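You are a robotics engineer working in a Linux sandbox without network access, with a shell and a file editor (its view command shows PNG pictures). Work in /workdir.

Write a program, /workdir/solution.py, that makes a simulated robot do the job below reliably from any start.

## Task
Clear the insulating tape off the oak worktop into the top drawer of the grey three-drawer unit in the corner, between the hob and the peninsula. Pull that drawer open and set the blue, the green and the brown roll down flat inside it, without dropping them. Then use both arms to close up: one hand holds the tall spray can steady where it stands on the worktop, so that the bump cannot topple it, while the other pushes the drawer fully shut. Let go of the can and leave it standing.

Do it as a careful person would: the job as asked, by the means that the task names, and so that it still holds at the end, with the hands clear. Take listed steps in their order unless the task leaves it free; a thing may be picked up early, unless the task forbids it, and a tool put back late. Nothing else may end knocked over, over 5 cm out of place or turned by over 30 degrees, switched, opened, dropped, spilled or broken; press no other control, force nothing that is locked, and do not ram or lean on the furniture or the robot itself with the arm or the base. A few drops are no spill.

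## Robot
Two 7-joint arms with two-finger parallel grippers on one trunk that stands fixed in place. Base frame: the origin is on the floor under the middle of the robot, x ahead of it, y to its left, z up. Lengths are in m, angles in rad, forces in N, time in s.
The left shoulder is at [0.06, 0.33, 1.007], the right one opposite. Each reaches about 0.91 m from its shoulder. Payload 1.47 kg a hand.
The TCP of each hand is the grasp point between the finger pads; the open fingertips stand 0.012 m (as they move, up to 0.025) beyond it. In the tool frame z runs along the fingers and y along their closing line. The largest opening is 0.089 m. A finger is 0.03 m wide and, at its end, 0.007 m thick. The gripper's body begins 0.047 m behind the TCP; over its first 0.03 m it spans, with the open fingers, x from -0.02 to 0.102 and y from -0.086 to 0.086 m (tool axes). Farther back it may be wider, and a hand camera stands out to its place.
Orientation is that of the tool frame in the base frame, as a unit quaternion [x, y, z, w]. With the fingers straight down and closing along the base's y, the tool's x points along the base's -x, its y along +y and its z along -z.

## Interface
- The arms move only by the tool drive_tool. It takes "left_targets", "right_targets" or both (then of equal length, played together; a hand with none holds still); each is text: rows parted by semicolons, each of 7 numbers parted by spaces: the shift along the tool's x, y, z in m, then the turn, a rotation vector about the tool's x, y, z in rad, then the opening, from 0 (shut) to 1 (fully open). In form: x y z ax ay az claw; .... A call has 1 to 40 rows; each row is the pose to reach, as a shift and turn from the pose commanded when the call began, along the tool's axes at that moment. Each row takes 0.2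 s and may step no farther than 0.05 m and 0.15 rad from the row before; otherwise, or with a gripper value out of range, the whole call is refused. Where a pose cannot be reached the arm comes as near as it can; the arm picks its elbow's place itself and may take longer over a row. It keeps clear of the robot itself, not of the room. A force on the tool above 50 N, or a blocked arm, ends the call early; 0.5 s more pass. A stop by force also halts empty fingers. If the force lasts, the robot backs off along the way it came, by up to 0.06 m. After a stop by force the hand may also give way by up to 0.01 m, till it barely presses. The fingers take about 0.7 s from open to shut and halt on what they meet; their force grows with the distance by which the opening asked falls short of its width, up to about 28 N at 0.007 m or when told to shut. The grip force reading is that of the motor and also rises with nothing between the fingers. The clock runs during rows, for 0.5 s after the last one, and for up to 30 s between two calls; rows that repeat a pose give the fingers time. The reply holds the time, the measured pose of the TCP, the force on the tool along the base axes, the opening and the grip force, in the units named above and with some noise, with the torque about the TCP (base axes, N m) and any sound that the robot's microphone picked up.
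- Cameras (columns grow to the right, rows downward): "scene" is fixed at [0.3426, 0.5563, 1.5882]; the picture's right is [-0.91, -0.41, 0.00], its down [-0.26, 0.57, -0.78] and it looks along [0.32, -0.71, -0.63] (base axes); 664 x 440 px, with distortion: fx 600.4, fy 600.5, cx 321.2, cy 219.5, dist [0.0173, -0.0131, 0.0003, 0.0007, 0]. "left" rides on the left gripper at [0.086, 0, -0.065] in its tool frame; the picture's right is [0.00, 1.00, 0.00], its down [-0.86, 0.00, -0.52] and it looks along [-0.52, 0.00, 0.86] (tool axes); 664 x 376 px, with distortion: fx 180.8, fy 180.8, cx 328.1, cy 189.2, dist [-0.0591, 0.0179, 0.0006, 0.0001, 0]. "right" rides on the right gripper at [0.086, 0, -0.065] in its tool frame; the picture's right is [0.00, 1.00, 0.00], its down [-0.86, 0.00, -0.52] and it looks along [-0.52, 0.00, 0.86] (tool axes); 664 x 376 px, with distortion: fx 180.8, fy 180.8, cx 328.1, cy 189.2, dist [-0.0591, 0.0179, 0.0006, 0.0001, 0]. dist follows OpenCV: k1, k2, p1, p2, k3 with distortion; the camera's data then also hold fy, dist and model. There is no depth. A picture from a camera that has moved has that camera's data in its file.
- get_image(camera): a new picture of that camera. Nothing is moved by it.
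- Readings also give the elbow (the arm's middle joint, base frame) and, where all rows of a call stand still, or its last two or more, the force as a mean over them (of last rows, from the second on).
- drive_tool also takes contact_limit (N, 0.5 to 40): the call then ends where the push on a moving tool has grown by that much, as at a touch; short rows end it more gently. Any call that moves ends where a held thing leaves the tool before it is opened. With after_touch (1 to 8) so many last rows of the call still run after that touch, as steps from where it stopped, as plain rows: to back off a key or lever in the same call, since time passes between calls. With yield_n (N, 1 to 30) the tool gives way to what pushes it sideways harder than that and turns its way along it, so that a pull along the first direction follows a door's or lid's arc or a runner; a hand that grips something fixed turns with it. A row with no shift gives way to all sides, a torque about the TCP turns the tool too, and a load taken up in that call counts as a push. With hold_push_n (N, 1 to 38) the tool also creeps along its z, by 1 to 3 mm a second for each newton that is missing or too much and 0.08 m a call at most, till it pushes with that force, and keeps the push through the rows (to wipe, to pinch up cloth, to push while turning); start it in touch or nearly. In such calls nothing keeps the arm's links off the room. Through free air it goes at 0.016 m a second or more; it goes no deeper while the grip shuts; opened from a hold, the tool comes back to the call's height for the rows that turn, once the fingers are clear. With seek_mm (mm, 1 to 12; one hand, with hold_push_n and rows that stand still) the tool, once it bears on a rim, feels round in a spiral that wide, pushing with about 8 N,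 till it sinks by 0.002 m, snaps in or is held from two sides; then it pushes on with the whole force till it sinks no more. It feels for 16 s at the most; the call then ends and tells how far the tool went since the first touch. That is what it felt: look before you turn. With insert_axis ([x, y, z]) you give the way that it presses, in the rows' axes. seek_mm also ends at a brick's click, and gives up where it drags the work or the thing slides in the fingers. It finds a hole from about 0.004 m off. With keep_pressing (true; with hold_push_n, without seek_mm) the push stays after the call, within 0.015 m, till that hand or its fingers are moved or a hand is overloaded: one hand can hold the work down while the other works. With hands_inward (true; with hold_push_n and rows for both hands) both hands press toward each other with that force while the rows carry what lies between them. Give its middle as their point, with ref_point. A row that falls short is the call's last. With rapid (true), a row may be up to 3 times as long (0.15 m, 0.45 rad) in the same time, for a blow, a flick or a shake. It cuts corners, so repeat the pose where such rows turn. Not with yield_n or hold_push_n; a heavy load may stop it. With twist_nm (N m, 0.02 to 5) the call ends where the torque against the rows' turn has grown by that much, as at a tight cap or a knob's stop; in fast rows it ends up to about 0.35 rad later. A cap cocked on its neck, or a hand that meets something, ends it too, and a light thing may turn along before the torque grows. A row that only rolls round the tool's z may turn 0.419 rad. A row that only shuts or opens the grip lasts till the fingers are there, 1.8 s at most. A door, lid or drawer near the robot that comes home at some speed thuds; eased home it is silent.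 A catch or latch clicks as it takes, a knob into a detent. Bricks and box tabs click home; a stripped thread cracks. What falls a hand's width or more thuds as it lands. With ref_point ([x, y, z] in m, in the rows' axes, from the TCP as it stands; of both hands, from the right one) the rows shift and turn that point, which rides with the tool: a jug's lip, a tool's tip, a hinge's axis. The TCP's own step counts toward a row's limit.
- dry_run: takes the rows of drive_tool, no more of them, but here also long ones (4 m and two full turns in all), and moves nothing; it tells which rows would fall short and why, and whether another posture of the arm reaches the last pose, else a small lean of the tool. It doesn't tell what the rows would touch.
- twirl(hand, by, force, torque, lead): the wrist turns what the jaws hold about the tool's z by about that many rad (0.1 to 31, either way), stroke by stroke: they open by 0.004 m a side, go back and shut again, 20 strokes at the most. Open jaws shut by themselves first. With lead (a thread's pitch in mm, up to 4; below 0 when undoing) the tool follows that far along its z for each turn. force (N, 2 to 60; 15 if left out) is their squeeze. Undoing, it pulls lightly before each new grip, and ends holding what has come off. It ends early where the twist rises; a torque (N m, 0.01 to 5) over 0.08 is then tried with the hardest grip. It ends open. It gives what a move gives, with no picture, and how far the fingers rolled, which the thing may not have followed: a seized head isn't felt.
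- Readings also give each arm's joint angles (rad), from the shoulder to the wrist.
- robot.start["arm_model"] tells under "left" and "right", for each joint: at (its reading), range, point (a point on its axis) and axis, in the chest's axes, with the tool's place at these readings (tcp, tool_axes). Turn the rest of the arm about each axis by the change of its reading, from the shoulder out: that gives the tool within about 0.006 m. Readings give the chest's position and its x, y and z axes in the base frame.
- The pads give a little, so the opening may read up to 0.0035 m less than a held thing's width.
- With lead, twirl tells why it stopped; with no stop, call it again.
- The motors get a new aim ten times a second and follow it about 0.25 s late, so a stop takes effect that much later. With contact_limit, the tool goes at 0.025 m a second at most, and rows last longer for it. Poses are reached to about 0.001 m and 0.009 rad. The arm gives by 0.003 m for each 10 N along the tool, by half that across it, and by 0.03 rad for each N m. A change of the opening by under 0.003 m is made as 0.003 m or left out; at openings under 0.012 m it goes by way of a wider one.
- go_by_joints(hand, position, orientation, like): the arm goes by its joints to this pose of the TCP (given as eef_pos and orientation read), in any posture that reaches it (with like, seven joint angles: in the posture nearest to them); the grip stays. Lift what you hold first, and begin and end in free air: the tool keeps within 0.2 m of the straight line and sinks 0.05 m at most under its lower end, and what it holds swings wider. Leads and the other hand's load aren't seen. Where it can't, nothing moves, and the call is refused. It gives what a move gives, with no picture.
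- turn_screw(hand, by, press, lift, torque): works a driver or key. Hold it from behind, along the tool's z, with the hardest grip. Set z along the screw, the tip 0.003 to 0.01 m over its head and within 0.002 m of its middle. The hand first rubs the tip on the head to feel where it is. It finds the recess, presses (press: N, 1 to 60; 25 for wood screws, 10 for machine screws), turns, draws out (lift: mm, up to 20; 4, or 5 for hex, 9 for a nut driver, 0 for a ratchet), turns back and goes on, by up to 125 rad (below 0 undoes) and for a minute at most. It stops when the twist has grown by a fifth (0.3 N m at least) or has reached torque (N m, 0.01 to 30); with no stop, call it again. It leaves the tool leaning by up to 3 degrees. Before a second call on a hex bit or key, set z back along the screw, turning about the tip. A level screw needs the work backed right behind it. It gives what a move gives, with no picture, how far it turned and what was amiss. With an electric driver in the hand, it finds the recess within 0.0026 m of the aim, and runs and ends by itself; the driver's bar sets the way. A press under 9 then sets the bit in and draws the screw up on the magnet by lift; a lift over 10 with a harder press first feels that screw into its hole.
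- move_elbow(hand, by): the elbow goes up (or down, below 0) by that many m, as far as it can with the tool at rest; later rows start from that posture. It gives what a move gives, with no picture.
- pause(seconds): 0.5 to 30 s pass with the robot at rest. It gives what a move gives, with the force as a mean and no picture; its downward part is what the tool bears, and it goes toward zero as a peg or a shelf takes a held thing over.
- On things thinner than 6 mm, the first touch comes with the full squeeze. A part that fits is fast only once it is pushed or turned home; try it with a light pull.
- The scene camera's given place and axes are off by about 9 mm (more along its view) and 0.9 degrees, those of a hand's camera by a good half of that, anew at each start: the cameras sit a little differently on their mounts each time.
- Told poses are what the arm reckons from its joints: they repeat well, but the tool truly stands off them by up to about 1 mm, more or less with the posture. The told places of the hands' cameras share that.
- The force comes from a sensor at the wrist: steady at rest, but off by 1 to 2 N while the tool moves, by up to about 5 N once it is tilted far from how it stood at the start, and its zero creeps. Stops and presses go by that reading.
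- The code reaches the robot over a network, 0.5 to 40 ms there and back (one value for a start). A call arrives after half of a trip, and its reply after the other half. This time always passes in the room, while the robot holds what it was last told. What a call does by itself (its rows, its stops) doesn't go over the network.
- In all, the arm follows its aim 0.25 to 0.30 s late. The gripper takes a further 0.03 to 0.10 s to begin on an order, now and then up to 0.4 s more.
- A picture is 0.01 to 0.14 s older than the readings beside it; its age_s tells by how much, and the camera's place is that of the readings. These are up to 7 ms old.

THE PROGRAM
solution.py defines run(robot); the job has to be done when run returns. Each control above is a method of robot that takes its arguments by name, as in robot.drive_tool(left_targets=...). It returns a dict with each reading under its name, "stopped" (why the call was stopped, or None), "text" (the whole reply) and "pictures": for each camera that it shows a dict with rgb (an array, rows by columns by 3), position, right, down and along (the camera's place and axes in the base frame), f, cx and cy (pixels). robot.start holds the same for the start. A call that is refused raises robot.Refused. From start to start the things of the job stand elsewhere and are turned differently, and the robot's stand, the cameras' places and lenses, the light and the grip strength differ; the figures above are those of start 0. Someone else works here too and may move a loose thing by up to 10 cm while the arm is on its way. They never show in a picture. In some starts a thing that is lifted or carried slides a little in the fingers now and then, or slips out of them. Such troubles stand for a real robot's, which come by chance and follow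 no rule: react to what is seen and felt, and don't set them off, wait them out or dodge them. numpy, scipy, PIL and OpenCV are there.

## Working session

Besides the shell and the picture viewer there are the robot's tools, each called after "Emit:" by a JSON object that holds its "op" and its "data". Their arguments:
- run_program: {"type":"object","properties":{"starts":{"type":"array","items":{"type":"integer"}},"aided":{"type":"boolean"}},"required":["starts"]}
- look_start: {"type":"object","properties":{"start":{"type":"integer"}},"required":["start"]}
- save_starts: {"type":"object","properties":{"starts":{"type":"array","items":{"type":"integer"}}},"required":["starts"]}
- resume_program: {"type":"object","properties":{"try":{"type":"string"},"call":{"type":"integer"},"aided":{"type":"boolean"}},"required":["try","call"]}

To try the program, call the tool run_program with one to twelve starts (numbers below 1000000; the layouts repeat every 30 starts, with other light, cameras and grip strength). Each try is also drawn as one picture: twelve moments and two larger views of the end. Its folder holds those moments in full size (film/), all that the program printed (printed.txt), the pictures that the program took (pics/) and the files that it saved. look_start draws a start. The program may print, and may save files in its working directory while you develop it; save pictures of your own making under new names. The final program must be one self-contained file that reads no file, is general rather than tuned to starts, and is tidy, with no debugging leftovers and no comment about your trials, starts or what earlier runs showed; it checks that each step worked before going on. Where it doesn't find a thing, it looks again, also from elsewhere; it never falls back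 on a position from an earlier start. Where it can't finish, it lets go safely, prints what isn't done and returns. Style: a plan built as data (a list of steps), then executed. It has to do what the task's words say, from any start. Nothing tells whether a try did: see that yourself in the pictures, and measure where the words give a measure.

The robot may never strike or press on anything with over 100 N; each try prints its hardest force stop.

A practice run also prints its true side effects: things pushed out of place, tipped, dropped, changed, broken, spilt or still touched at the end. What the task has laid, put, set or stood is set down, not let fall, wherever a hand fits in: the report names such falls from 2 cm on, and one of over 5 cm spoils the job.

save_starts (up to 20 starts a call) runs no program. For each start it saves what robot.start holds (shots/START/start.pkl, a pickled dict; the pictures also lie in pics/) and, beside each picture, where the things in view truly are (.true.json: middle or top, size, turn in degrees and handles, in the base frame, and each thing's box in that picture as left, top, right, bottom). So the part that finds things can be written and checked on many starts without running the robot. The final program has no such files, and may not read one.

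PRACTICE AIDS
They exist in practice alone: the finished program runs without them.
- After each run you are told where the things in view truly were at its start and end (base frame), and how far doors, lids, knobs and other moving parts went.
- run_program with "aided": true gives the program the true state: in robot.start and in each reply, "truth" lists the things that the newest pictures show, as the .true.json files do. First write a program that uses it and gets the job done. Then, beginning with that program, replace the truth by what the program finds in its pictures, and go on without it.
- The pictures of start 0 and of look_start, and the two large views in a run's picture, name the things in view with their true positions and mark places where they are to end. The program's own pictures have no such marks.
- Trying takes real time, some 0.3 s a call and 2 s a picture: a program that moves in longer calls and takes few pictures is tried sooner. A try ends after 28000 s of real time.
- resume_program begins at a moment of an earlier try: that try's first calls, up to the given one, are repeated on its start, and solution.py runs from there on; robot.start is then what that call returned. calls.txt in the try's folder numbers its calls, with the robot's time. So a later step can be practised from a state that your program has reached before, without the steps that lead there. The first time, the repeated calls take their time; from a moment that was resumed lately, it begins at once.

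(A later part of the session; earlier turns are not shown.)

```bash
cd /workdir && sed -n 561,1100p final.py
```

```text
        return self.stands_at(hand, q) or self.line(hand, p, R)

    def travel(self, hand, goal, width):
        """Take an empty hand to a posture and an opening: straight out into free air, by the joints, straight in."""
        start = self.way_out(hand, self.q(hand), self.width(hand))
        path = self.route(hand, start, self.way_out(hand, goal, width), width)
        if path is None or not self.slide(hand, start):
            return False
        if abs(width - self.width(hand)) > 0.003:
            self.grip(hand, width)
        if all(np.abs(q - self.q(hand)).max() < 0.02 or self.hop(hand, q) for q in path[1:]):
            self.slide(hand, goal)
        return self.stands_at(hand, goal)


# Things are found by their outlines. An outline maps a batch of guesses and the camera's place to a list
# of (colour feature, points, steps): the steps run counter-clockwise round what is high in that feature.
Fit = namedtuple("Fit", "where quality share outline basis beside")
RIM = level(np.arange(28) * 2 * np.pi / 28)
RIM_STEPS = np.cross(UP, RIM) * 2 * np.pi / len(RIM)
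CAN_BAND, CAN_ROUNDING = 0.022, 0.003  # of the yellow band under the lid, and of the lid's and the band's top
KNOB_HEAD = 0.009
EDGE_WIDTH = 0.003  # how far to either side of an outline its contrast is judged
CLUTTER_RADIUS, CLUTTER_HEIGHT = 0.028, 0.06  # of other small things on the worktop
STORED_HEIGHT = 0.024                         # of what lies in the drawer already


def colour_features(rgb):
    """Colour ratios, which shade and colour cast hardly change, scaled so that a clear edge is a step of 1 or more."""
    logs = np.log(cv2.GaussianBlur(np.asarray(rgb, np.float32), (0, 0), 0.7) + 6)
    r, g, b = logs.transpose(2, 0, 1)
    return {"blue": np.maximum(0, b - np.maximum(r, g) - 0.08) / 0.14,
            "green": np.maximum(0, g - np.maximum(r, b) - 0.05) / 0.14,
            "yellow": np.maximum(0, np.minimum(r, g) - b - 0.65) / 0.3,
            "brown": (r - g) / 0.12, "warm": (r - b) / 0.22, "cool": (b - r) / 0.3, "dark": -g / 0.4, "any": logs / 0.5}


def cylinder(feet, eye, radius, height, axes=np.eye(3), capped=True):
    """Points and steps round cylinders that rise along the third axis or, if not capped, round bands on them."""
    eye, radius = (eye - feet) @ axes, np.broadcast_to(radius, len(feet))[:, None]
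    facing = (eye @ RIM.T > radius).astype(float)
    ring, arc = radius[..., None] * RIM, radius[..., None] * RIM_STEPS
    points = [ring, ring + height * UP]
    steps = [arc * facing[..., None], arc * ((capped & (eye[:, 2:] > height)) - facing)[..., None]]
    count, half = int(height / 0.008) + 1, np.arccos(radius / np.maximum(radius, length(eye[:, None, :2])))
    for side in (1, -1):
        flank = radius[..., None] * level(np.arctan2(eye[:, 1:2], eye[:, :1]) + side * half)
        points.append(flank + (np.arange(count)[:, None] + 0.5) / count * height * UP)
        steps.append(np.broadcast_to(side * height / count * UP * (half > 0)[..., None], points[-1].shape))
    return feet[:, None] + np.concatenate(points, 1) @ axes.T, np.concatenate(steps, 1) @ axes.T


def polyline(corners, count):
    """Points and steps along lines through corners, for a batch of them."""
    steps = np.repeat(np.diff(corners, axis=1) / count, count, 1)
    return corners[:, :1] + np.cumsum(steps, 1) - steps / 2, steps


def can_outline(feet, eye):
    """The can's whole outline with the lid's lower edge, and the top of its yellow band unless seen too steeply."""
    whole = cylinder(feet, eye, CAN_RADIUS, CAN_HEIGHT - CAN_ROUNDING)
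    band = cylinder(feet + (CAN_LID - CAN_BAND) * UP, eye, CAN_RADIUS, CAN_BAND, capped=False)
    points, steps = (part[:, len(RIM):] for part in band)
    sight = eye - feet - CAN_LID * UP
    aside = length(sight[:, :2]) > CAN_RADIUS + 0.03 + 0.5 * np.abs(sight[:, 2])
    return [("any", np.concatenate([whole[0], points], 1), np.concatenate([whole[1], steps], 1)),
            ("yellow", points - CAN_ROUNDING * UP, steps * aside[:, None, None])]


def roll_outline(name, feet, eye):
    """A lying roll's whole outline in its colour, and the rim of its hole unless seen at too low a slant."""
    top = feet + ROLL_HEIGHT * UP
    above = (eye - top)[:, 2] > 0.35 * length(eye - top)
    return [(name, *cylinder(feet, eye, ROLL_RADIUS, ROLL_HEIGHT)),
            ("any", top[:, None] + ROLL_HOLE * RIM, ROLL_HOLE * RIM_STEPS * above[:, None, None])]


def standing(name, floor):
    """The outline of a loose thing on a floor, for guesses of its x and y."""
    def outline(xy, eye):
        feet = xy @ np.eye(2, 3) + floor * UP
        if name == "can":
            return can_outline(feet, eye)
        if name in ROLLS:
            return roll_outline(name, feet, eye)
        return [(feature, *cylinder(feet, eye, CLUTTER_RADIUS, CLUTTER_HEIGHT)) for feature in ("dark", "cool")]
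    return outline


def stored_outline(guesses, eye):
    """The outline of a round thing on the drawer's grey floor, for guesses of its x, y and radius."""
    feet = guesses[:, :2] @ np.eye(2, 3) + DRAWER_FLOOR * UP
    return [(feature, *cylinder(feet, eye, guesses[:, 2], STORED_HEIGHT)) for feature in ("warm", "any")]


def edges_outline(*which):
    """Where the wood of the worktop (0) and the peninsula (1) ends, for guesses of the counter's origin and heading."""
    corner = (WORKTOP_EDGE, PENINSULA_EDGE, 0.0)
    lines = np.array([[(WORKTOP_EDGE, 0.9, 0.0), corner], [corner, (-0.9, PENINSULA_EDGE, 0.0)]])

    def outline(guesses, eye):
        origin, axes = guesses[:, :3], about_up(guesses[:, 3])
        face_shows = (np.einsum("na,nab->nb", eye - origin, axes) - corner) * (-1, 1, 0) > 0
        heights = np.where(face_shows, WORKTOP_UNDERSIDE, WORKTOP_TOP)
        edges = [polyline((origin + heights[:, k, None] * UP)[:, None] + lines[k] @ np.swapaxes(axes, 1, 2), 36)
                 for k in which]
        return [("warm", *np.concatenate(edges, 2))]
    return outline


def knob_outline(heading, out):
    """The outline of the drawer's knob, for guesses of the counter's origin."""
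    axes = about_up(heading) @ np.array([(0, 0, -1), (1, 0, 0), (0, -1, 0)])

    def outline(guesses, eye):
        feet = guesses[:, :3] + KNOB_HEIGHT * UP + (out - KNOB_HEAD * 0.6) * axes[:, 2]
        return [("dark", *cylinder(feet, eye, KNOB_RADIUS, KNOB_HEAD, axes))]
    return outline


def fingers_outline(p, R, width):
    """The outlines of both fingers' ends, for guesses of a shift along the tool's axes."""
    inner, outer, tip = width / 2, width / 2 + 0.007, fingertip(width) - 0.0007
    corners = np.array([(0.0138, outer, tip - 0.015), (0.0138, outer, tip), (0.0138, inner, tip),
                        (-0.015, inner, tip), (-0.015, inner, tip - 0.015)])
    return lambda shifts, eye: [("dark", *polyline((corners[::side] * (1, side, 1) + shifts[:, None]) @ R.T + p, 8))
                                for side in (1, -1)]


def grid(*ticks):
    return np.stack(np.meshgrid(*ticks, indexing="ij"), -1).reshape(-1, len(ticks))


def peaks(views, outline, guess, basis, reach, step, count):
    """The most promising places for an outline, out of a grid along the rows of a basis within reach of a guess."""
    ticks = [np.arange(-round(far / step), round(far / step) + 1) * step for far in np.broadcast_to(reach, len(basis))]
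    places, best = guess + grid(*ticks) @ basis, []
    scores = np.concatenate([sum(view.match(outline, some, step, None)[0] for view in views)
                             for some in np.array_split(places, len(places) // 2000 + 1)])
    for _ in range(count):
        best.append(places[np.argmax(scores)])
        scores[length(places[:, :2] - best[-1][:2]) < 0.04] = -np.inf
    return best


def fit(views, outline, guess, basis, reach, step, beside=()):
    """Shift an outline along the rows of a basis, within reach of a guess, till it lies on the pictures' edges.

    The fit's quality is the mean contrast along what can be seen of the outline, and its share how much that is.
    """
    best, = peaks(views, outline, guess, basis, reach, step, 1)
    around = grid(*[(0, -1, 1, -2, 2)] * len(basis)) @ basis
    while step > 0.0004:
        step /= 2
        places = best + step * around
        best = places[np.argmax(sum(view.match(outline, places, step, beside)[0] for view in views))]
    (contrast,), (shown,) = sum(view.match(outline, best[None], EDGE_WIDTH, beside) for view in views)
    return Fit(best, contrast / max(shown, 1e-9), shown, outline, basis, beside)


class View:
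    """One picture, with the camera's place and what stands in its sight."""

    def __init__(self, camera, picture, eyes):
        self.camera, self.picture, self.eyes = camera, picture, eyes
        self.features = colour_features(picture["rgb"])
        self.told = Rotation.from_matrix(np.array([picture[axis] for axis in ("right", "down", "along")]).T)
        balls = [eyes.body.arms[hand].balls(eyes.body.q(hand)[None], eyes.body.width(hand)) for hand in HANDS]
        self.centres, radii = np.concatenate([arm[0][0] for arm in balls]), np.concatenate([arm[1] for arm in balls])
        self.radii = radii * (length(self.centres - picture["position"]) > radii + 0.005)

    def place(self, error=None):
        """The camera's true place and axes, given its mounting error or else by the best estimate of that."""
        error = self.eyes.estimate[self.camera] if error is None else error
        turn = self.told * Rotation.from_rotvec(error[3:])
        return self.picture["position"] + self.told.apply(error[:3]), turn.as_matrix()

    def pixels(self, points, error=None):
        picture, (eye, axes) = self.picture, self.place(error)
        local = (points - eye) @ axes
        x, y = np.moveaxis(local[..., :2] / np.maximum(local[..., 2:], 1e-6), -1, 0)
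        k1, k2, p1, p2, k3 = picture["dist"]
        square = np.minimum(x * x + y * y, 1.3 * (picture["cx"] ** 2 + picture["cy"] ** 2) / picture["f"] ** 2)
        gain = 1 + square * (k1 + square * (k2 + square * k3))
        x, y = x.clip(-5, 5), y.clip(-5, 5)
        return np.stack([picture["cx"] + picture["f"] * (x * gain + 2 * p1 * x * y + p2 * (square + 2 * x * x)),
                         picture["cy"] + picture["fy"] * (y * gain + 2 * p2 * x * y + p1 * (square + 2 * y * y))], -1)

    def clear_sight(self, points, beside):
        """Which points are not hidden by the robot, the can or the furniture, leaving out the things named."""
        eye, room, centres, radii = self.place()[0], self.eyes.body.room, self.centres, self.radii
        clear, rays = np.ones(len(points), bool), points - eye
        if room:
            rays_local = rays @ room.axes
            rays_local[np.abs(rays_local) < 1e-9] = 1e-9
            for boxes, out in ((FIXED_BOXES, 0.0), (DRAWER_BOXES, room.out)):
                corners = np.array([box[1:] for box in boxes if box[0] not in beside]) + [[0.006], [-0.006]]
                crossings = (corners - (out, 0, 0) - room.local(eye))[None] / rays_local[:, None, None]
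                enters, leaves = crossings.min(2).max(-1), crossings.max(2).min(-1)
                clear &= ~((enters < leaves) & (enters > 0) & (enters < 1 - 0.004 / length(rays)[:, None])).any(1)
            if "can" in room.posts and "can" not in beside:
                stack = np.r_[room.posts["can"].xy, WORKTOP_TOP] + np.linspace(0.02, CAN_HEIGHT - 0.02, 8)[:, None] * UP
                centres, radii = np.r_[centres, stack], np.r_[radii, np.full(8, CAN_RADIUS + 0.005)]
        along = np.clip(rays @ (centres - eye).T / length(rays)[:, None] ** 2, 0, 1)
        return clear & (length(eye + along[..., None] * rays[:, None] - centres) >= radii).all(1)

    def probe(self, outline, guesses, blur, beside):
        """For each part of an outline, guess and point: the contrast, whether it is in sight, its length and distance.

        What hides the first guess is taken to hide them all; if beside is None, nothing does.
        """
        eye, probes = self.place()[0], []
        for feature, points, steps in outline(guesses, eye):
            distance, outward = length(eye - points), np.cross(steps, eye - points)
            extent = length(outward) / distance
            offset = np.maximum(max(blur, 0.005 * (feature == "yellow")), 2 * distance / self.picture["f"])
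            outward *= (offset / np.maximum(length(outward), 1e-12))[..., None]
            inside, outside = (cv2.remap(self.features[feature], self.pixels(side).astype(np.float32), None,
                                         cv2.INTER_LINEAR, borderValue=(np.nan,) * 3)
                               for side in (points - outward, points + outward))
            contrast = length(inside - outside) if feature == "any" else inside - outside
            shown = np.isfinite(contrast) & (extent > 0)
            if beside is not None:
                shown &= self.clear_sight(points[0], beside)
            probes.append((np.tanh(np.where(shown, contrast, 0)), shown, extent, distance))
        return probes

    def match(self, outline, guesses, blur, beside):
        """For each guess: the share of its outline in sight times its mean contrast, and that share.

        Every part has to show, the most hidden one sets the share, and coarse pictures count less.
        """
        means, shares = [], []
        for contrast, shown, extent, distance in self.probe(outline, guesses, blur, beside):
            weight = shown * extent * np.minimum(1, 0.003 * self.picture["f"] / distance)
            means.append((weight * contrast).sum(1) / (1e-9 + weight.sum(1)))
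            shares.append(weight.sum(1) / (1e-9 + extent.sum(1)))
        share = np.min(shares, 0)
        return np.array([share * np.prod(np.maximum(means, 0.001), 0) ** (1 / len(means)), share])


class Estimate:
    """A Kalman filter over named groups of numbers: the cameras' mounting errors and the places of things."""

    def __init__(self):
        self.slots, self.mean, self.covariance = {}, np.zeros(0), np.zeros((0, 0))

    def __getitem__(self, name):
        return self.mean[self.slots[name]]

    def reset(self, name, mean, spread):
        if name not in self.slots:
            self.slots[name] = len(self.mean) + np.arange(len(mean))
            self.mean, self.covariance = np.r_[self.mean, mean], np.pad(self.covariance, (0, len(mean)))
        slots = self.slots[name]
        self.mean[slots] = mean
        self.covariance[slots] = self.covariance[:, slots] = 0
        self.loosen(name, spread)

    def loosen(self, name, spread):
        self.covariance[self.slots[name], self.slots[name]] += np.square(spread)

    def update(self, names, misfit, noise):
        """Take in that a function of the named groups was measured as zero. False if that is too unlikely."""
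        slots = np.concatenate([self.slots[name] for name in names])
        surprise = misfit(self.mean[slots])
        slopes = np.array([(misfit(self.mean[slots] + nudge) - surprise) / 1e-5 for nudge in 1e-5 * np.eye(len(slots))])
< truncated 33 characters >:, slots] @ slopes
        trust = np.linalg.inv(slopes.T @ shared[slots] + noise ** 2 * np.eye(len(surprise)))
        if surprise @ trust @ surprise > 16:
            return False
        self.mean = self.mean - shared @ trust @ surprise
        self.covariance = self.covariance - shared @ trust @ shared.T
        return True


class Eyes:
    """Finds things in the pictures and keeps the room's model up to date."""

    def __init__(self, robot, body):
        self.robot, self.body, self.estimate = robot, body, Estimate()
        self.sought, self.seen = ["can", *ROLLS], set()  # what is looked for, and what the last look found
        self.floors = [WORKTOP_TOP]
        self.latest, self.sightings = [], {}
        for camera in CAMERAS:
            scale = 1.0 if camera == "scene" else 0.6
            self.estimate.reset(camera, np.zeros(6), scale * np.array([0.006, 0.006, 0.012, 0.011, 0.011, 0.011]))
        for hand in HANDS:
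            self.estimate.reset(hand + " fingers", np.zeros(3), 0.0007)

    def take_in(self, view, name, found, part=0, doubt=1.0):
        """Let an outline as fitted in a picture correct the estimates of that thing and of the camera's mounting."""
        fitted = np.r_[self.estimate[view.camera], found.where]
        sighting, last = np.r_[view.picture["position"], found.where], self.sightings.get((view.camera, name, part))
        if last is not None and np.abs(sighting - last).max() < 0.002:
            return True
        _, shown, _, distance = (np.concatenate(column, 1)[0] for column in
                                 zip(*view.probe(found.outline, found.where[None], EDGE_WIDTH, found.beside)))

        def pixels(values, ahead=0.0):
            parts = found.outline(values[None, 6:], view.place(values[:6])[0])
            places = np.concatenate([(points + ahead * steps)[0] for _, points, steps in parts])
            return view.pixels(places[shown], values[:6])

        def offsets(values):
            return ((pixels(values) - pixels(fitted)) * across).sum(1)
        across = (pixels(fitted, 0.01) - pixels(fitted))[:, ::-1] * (1, -1)
        across /= 1e-12 + length(across)[:, None]
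        # Only what the fit was free to adjust has been measured.
        modes = np.linalg.qr(np.array([offsets(fitted + 1e-4 * np.r_[np.zeros(6), row]) for row in found.basis]).T)[0]
        pixel_noise = np.hypot(0.6, 0.0006 * view.picture["f"] / np.median(distance))
        noise = pixel_noise * np.sqrt(len(across)) * doubt / found.share
        if not self.estimate.update([view.camera, name], lambda values: offsets(values) @ modes, noise):
            return False
        self.sightings[view.camera, name, part] = sighting
        self.follow_estimate()
        return True

    def follow_estimate(self):
        room = self.body.room
        if room:
            room.place(self.estimate["counter"][:2], self.estimate["counter"][3])
            for name in set(room.posts) & set(self.estimate.slots):
                room.posts[name] = room.posts[name]._replace(xy=self.estimate[name])

    def views(self, cameras=CAMERAS):
        """New pictures. The open fingers and the counter's edges in them tell how their cameras are mounted."""
        views = [View(camera, self.robot.get_image(camera=camera)["pictures"][camera], self) for camera in cameras]
        for view in views:
            if view.camera in HANDS and self.body.width(view.camera) > 0.074:
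                self.see_fingers(view)
            if self.body.room:
                self.see_edges(view)
        self.latest = views
        return views

    def see_fingers(self, view):
        outline = fingers_outline(*self.body.pose(view.camera), self.body.width(view.camera))
        found = fit([view], outline, np.zeros(3), np.eye(3), (0.012, 0.012, 0.018), 0.003, None)
        if found.quality > 0.95:
            self.take_in(view, view.camera + " fingers", found)

    def see_edges(self, view):
        for k in (0, 1) if view.picture["position"][2] > WORKTOP_TOP + 0.1 else ():
            basis = np.array([np.r_[self.body.room.axes[:, k], 0.0], (0.0, 0.0, 0.0, 2.0)])
            found = fit([view], edges_outline(k), self.estimate["counter"], basis, (0.024, 0.012), 0.004)
            if found.quality > 0.6 and found.share > 0.2:
                self.take_in(view, "counter", found, k, 2.0)

    def find_counter(self):
        """Place the room by the inner corner where the peninsula meets the worktop. False if that is not in sight."""
        views, basis = self.views(), np.diag([1.0, 1.0, 0.0, 2.0])[[0, 1, 3]]
        found = fit(views, edges_outline(0, 1), np.array([0.6, 0.0, 0.0, 0.0]), basis, (0.4, 0.7, 0.7), 0.05)
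        if found.quality < 0.4 or found.share < 0.5:
            return False
        self.estimate.reset("counter", found.where, (0.03, 0.03, 0.0007, 0.03))
        self.body.room = Room(found.where[:2], found.where[3])
        for view in views:
            self.see_edges(view)
        self.seen = {name for name in self.sought if self.locate(name, views)}
        return True

    def expect(self, name, xy, floor, spread=0.004):
        self.estimate.reset(name, xy, spread)
        self.sightings = {key: sighting for key, sighting in self.sightings.items() if key[1] != name}
        radius, height, margin = (ROLL_RADIUS, ROLL_HEIGHT, 0.003) if name in ROLLS else (CAN_RADIUS, CAN_HEIGHT, 0.012)
        self.body.room.posts[name] = Post(xy, radius, floor, floor + height, margin)

    def forget(self, name):
        self.body.room.posts.pop(name, None)

    def forget_drawer(self):
        """Stop following what is in the drawer, before that is pushed shut."""
        room, self.sought = self.body.room, ["can"]
        room.posts = {name: post for name, post in room.posts.items() if post.bottom == WORKTOP_TOP}

    def search(self, views, outline, floor, count=3):
        """The most promising places for an outline anywhere on the worktop or on the drawer's floor."""
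        room = self.body.room
        if floor == WORKTOP_TOP:
            inward, reach = 0.3, (0.28, 0.65)
        else:
            inward, reach = 0.18 - room.out / 2, (0.1 + room.out / 2, 0.2)
        return peaks(views, outline, room.point(inward, 0, 0)[:2], room.axes.T[:2, :2], reach, 0.008, count)

    def sight(self, name, views, xy, floor):
        """Fit a thing near a place in each picture that shows that place: the views with their fits, sharpest first."""
        outline = standing(name, floor)
        views = [view for view in views if view.match(outline, xy[None], EDGE_WIDTH, (name,))[1] > 0.25]
        fits = [(view, fit([view], outline, xy, np.eye(2), 0.042, 0.006, (name,))) for view in views]
        sharpness = [found.share * view.picture["f"] / length(view.place()[0] - np.r_[xy, floor])
                     for view, found in fits]
        return [fits[k] for k in np.argsort(sharpness)[::-1]]

    def vacant(self, name, xy, floor):
        """Whether a thing could be at a place: on bare wood or drawer floor, and not within something else."""
        inward, left, _ = self.body.room.local(np.r_[xy, floor])
        return not (floor == WORKTOP_TOP and name in ROLLS and left > HOB_EDGE and inward > 0.05) and all(
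            length(post.xy - xy) > post.radius - 0.01 for other, post in self.body.room.posts.items()
            if other != name and other not in self.sought and post.bottom == floor)

    def locate(self, name, views):
        """Look for a thing where it was and, if that place is empty, everywhere. True if it was found."""
        post, enough = self.body.room.posts.get(name), 0.6 if name in ROLLS else 0.5

        def good(fits):
            return [(view, found) for view, found in fits if found.quality > enough and found.share > 0.3]

        def merit(fits):
            return sum(found.share * (found.quality - enough) for _, found in fits)
        fits = self.sight(name, views, post.xy, post.bottom) if post else []
        if post and not fits:
            return False
        if not good(fits) or merit(fits) < -0.15:
            floors = self.floors if name in ROLLS else self.floors[:1]
            elsewhere = [(self.sight(name, views, xy, floor), floor) for floor in floors
                         for xy in self.search(views, standing(name, floor), floor)]
            elsewhere = [(fits, floor) for fits, floor in elsewhere
                         if good(fits) and merit(fits) > 0.1 and self.vacant(name, good(fits)[0][1].where, floor)]
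            if not elsewhere:
                return False
            fits, floor = max(elsewhere, key=lambda entry: merit(entry[0]))
            self.expect(name, good(fits)[0][1].where, floor, 0.02)
        self.estimate.loosen(name, 0.0005)
        for number, (view, found) in enumerate(good(fits)):
            if not self.take_in(view, name, found) and number == 0:
                self.expect(name, found.where, self.body.room.posts[name].bottom, 0.02)
                self.take_in(view, name, found)
        return True

    def look(self, cameras=CAMERAS, names=None):
        views = self.views(cameras)
        self.seen = {name for name in names or self.sought if self.locate(name, views)}

    def map_worktop(self):
        """Note what else the latest pictures show on the worktop, so as to keep clear of it."""
        views, posts, outline = self.latest, self.body.room.posts, standing("clutter", WORKTOP_TOP)
        for xy in self.search(views, outline, WORKTOP_TOP, 8):
            contrast, shown = sum(view.match(outline, xy[None], 0.012, ()) for view in views)[:, 0]
            if shown > 0.6 and contrast > 0.6 * shown and all(length(post.xy - xy) > 0.06 for post in posts.values()):
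                top = WORKTOP_TOP + CLUTTER_HEIGHT + 0.01
                posts["clutter", len(posts)] = Post(xy, CLUTTER_RADIUS + 0.012, WORKTOP_TOP, top, 0.012)

    def see_knob(self, hand):
        """Place the counter by its knob, seen from close by. False if the knob is not there."""
        view, = self.views((hand,))
        room = self.body.room
        outline, basis = knob_outline(room.heading, room.out), np.c_[room.axes.T[1:], np.zeros(2)]
        found = fit([view], outline, self.estimate["counter"], basis, (0.045, 0.015), 0.003, ("knob",))
        if found.quality < 0.6 or found.share < 0.4:
            return False
        if not self.take_in(view, "counter", found):
            self.estimate.loosen("counter", (0.01, 0.01, 0.0, 0.0))
            self.take_in(view, "counter", found)
        return True

    def feel_counter(self, deeper):
        """Take in that a touch found the counter so much farther in."""
        room = self.body.room
        self.estimate.loosen("counter", np.array([1, 1, 0, 0]) * abs(deeper) / 4)
        self.estimate.update(["counter"], lambda place: (place[None, :3] - room.origin) @ room.inward - deeper, 0.0005)
        self.follow_estimate()

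    def see_drawer(self):
        """Check by its knob how far the drawer stands out; what was felt holds unless the pictures differ clearly."""
        self.look()
        views, room = self.latest, self.body.room
        outline = knob_outline(room.heading, 0.0)
        felt, best = (fit(views, outline, room.point(-out, 0, 0), room.inward[None], reach, 0.004, ("knob",))
                      for out, reach in ((room.out, 0.008), (0.2, 0.21)))
        if best.quality > max(0.6, felt.quality + 0.25) and best.share > 0.5:
            room.out = max(0.0, -room.local(best.where)[0])

    def map_drawer(self, hand):
        """Note what the hand's latest picture shows in the drawer; returns how much of the floor was in sight."""
        view, = (view for view in self.latest if view.camera == hand)
        room, fits = self.body.room, []
        top = DRAWER_FLOOR + STORED_HEIGHT
        floor = room.point(*grid(np.linspace(0.1 - room.out, 0.0, 8), np.linspace(-0.19, 0.19, 12)).T, top)
        pixels = view.pixels(floor)
        in_sight = view.clear_sight(floor, ()) & ((pixels > 0) & (pixels < view.features["warm"].shape[::-1])).all(1)
        for radius in (0.035, 0.047, 0.059, 0.071):
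            def outline(xy, eye):
                return stored_outline(np.c_[xy, np.full(len(xy), radius)], eye)
            for xy in self.search([view], outline, DRAWER_FLOOR, 5):
                fits.append(fit([view], stored_outline, np.r_[xy, radius], np.eye(3), 0.006, 0.006))
        for found in sorted(fits, key=lambda found: -found.quality * found.share):
            xy, radius = found.where[:2], found.where[2]
            new = all(length(post.xy - xy) > post.radius + radius - 0.01
                      for post in room.posts.values() if post.bottom == DRAWER_FLOOR)
            if new and found.quality > 0.6 and found.share > 0.5 and radius > 0.025:
                room.posts["stored", len(room.posts)] = Post(xy, radius, DRAWER_FLOOR, top + 0.003, 0.003)
        self.floors = [WORKTOP_TOP, DRAWER_FLOOR]
        return in_sight.mean()

    def see_held(self, hand, name):
        """Whether a held roll has slid in the fingers; if so, the model of the hand's load follows it.

        One picture tells only the slide across the line of sight; the rest is left to touch.
        """
        view, = self.views((hand,))
        (p, R), (middle, axes) = self.body.pose(hand), self.body.held[hand]
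        feet = p + R @ middle - ROLL_HEIGHT / 2 * UP
        basis = np.array([np.cross(R[:, 1], UP), UP])
        found = fit([view], lambda feet, eye: roll_outline(name, feet, eye), feet, basis, 0.015, 0.003)
        slide, sight = found.where - feet, feet - view.place()[0]
        slide -= sight * (slide @ sight) / (sight @ sight)
        if found.quality < 0.6 or length(slide) < 0.004:
            return False
        self.body.held[hand] = (middle + slide @ R, axes)
        return True


DRAWER_TRAVEL = 0.30
CARRY_HEIGHT = WORKTOP_TOP + 0.045  # of a carried roll's middle
LOOSE = 2 * ROLL_RADIUS + 0.009     # the opening that lets a roll go
CHEAP_MOVE = 6.0                    # a way to move a roll that costs less needs no rival


def grasp_pose(xy, floor, heading, tilt, roll):
    """The TCP poses that have the lowest corners of the pads beside a lying roll, just off the floor."""
    tip, R = fingertip(2 * ROLL_RADIUS - 0.002), attitude(heading, tilt, roll)
    ahead = tip * np.sin(tilt) - 0.015 * np.cos(tilt) + 0.015 * (1 - tilt / (np.pi / 4))
    above = floor + 0.0035 + tip * np.cos(tilt) + 0.015 * np.sin(tilt)
    return xy @ np.eye(2, 3) - ahead[:, None] * level(heading) + above[:, None] * UP, R


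def shifted(legs, shift):
    return [leg._replace(p=leg.p + shift) for leg in legs]


class Job:
    """The steps of the job. Each raises Trouble unless it has seen or felt that it worked."""

    def __init__(self, robot):
        self.body = Body(robot)
        self.eyes = Eyes(robot, self.body)
        self.rng = self.body.rng
        self.room = None
        self.parked = {}    # where each hand was last drawn back to
```

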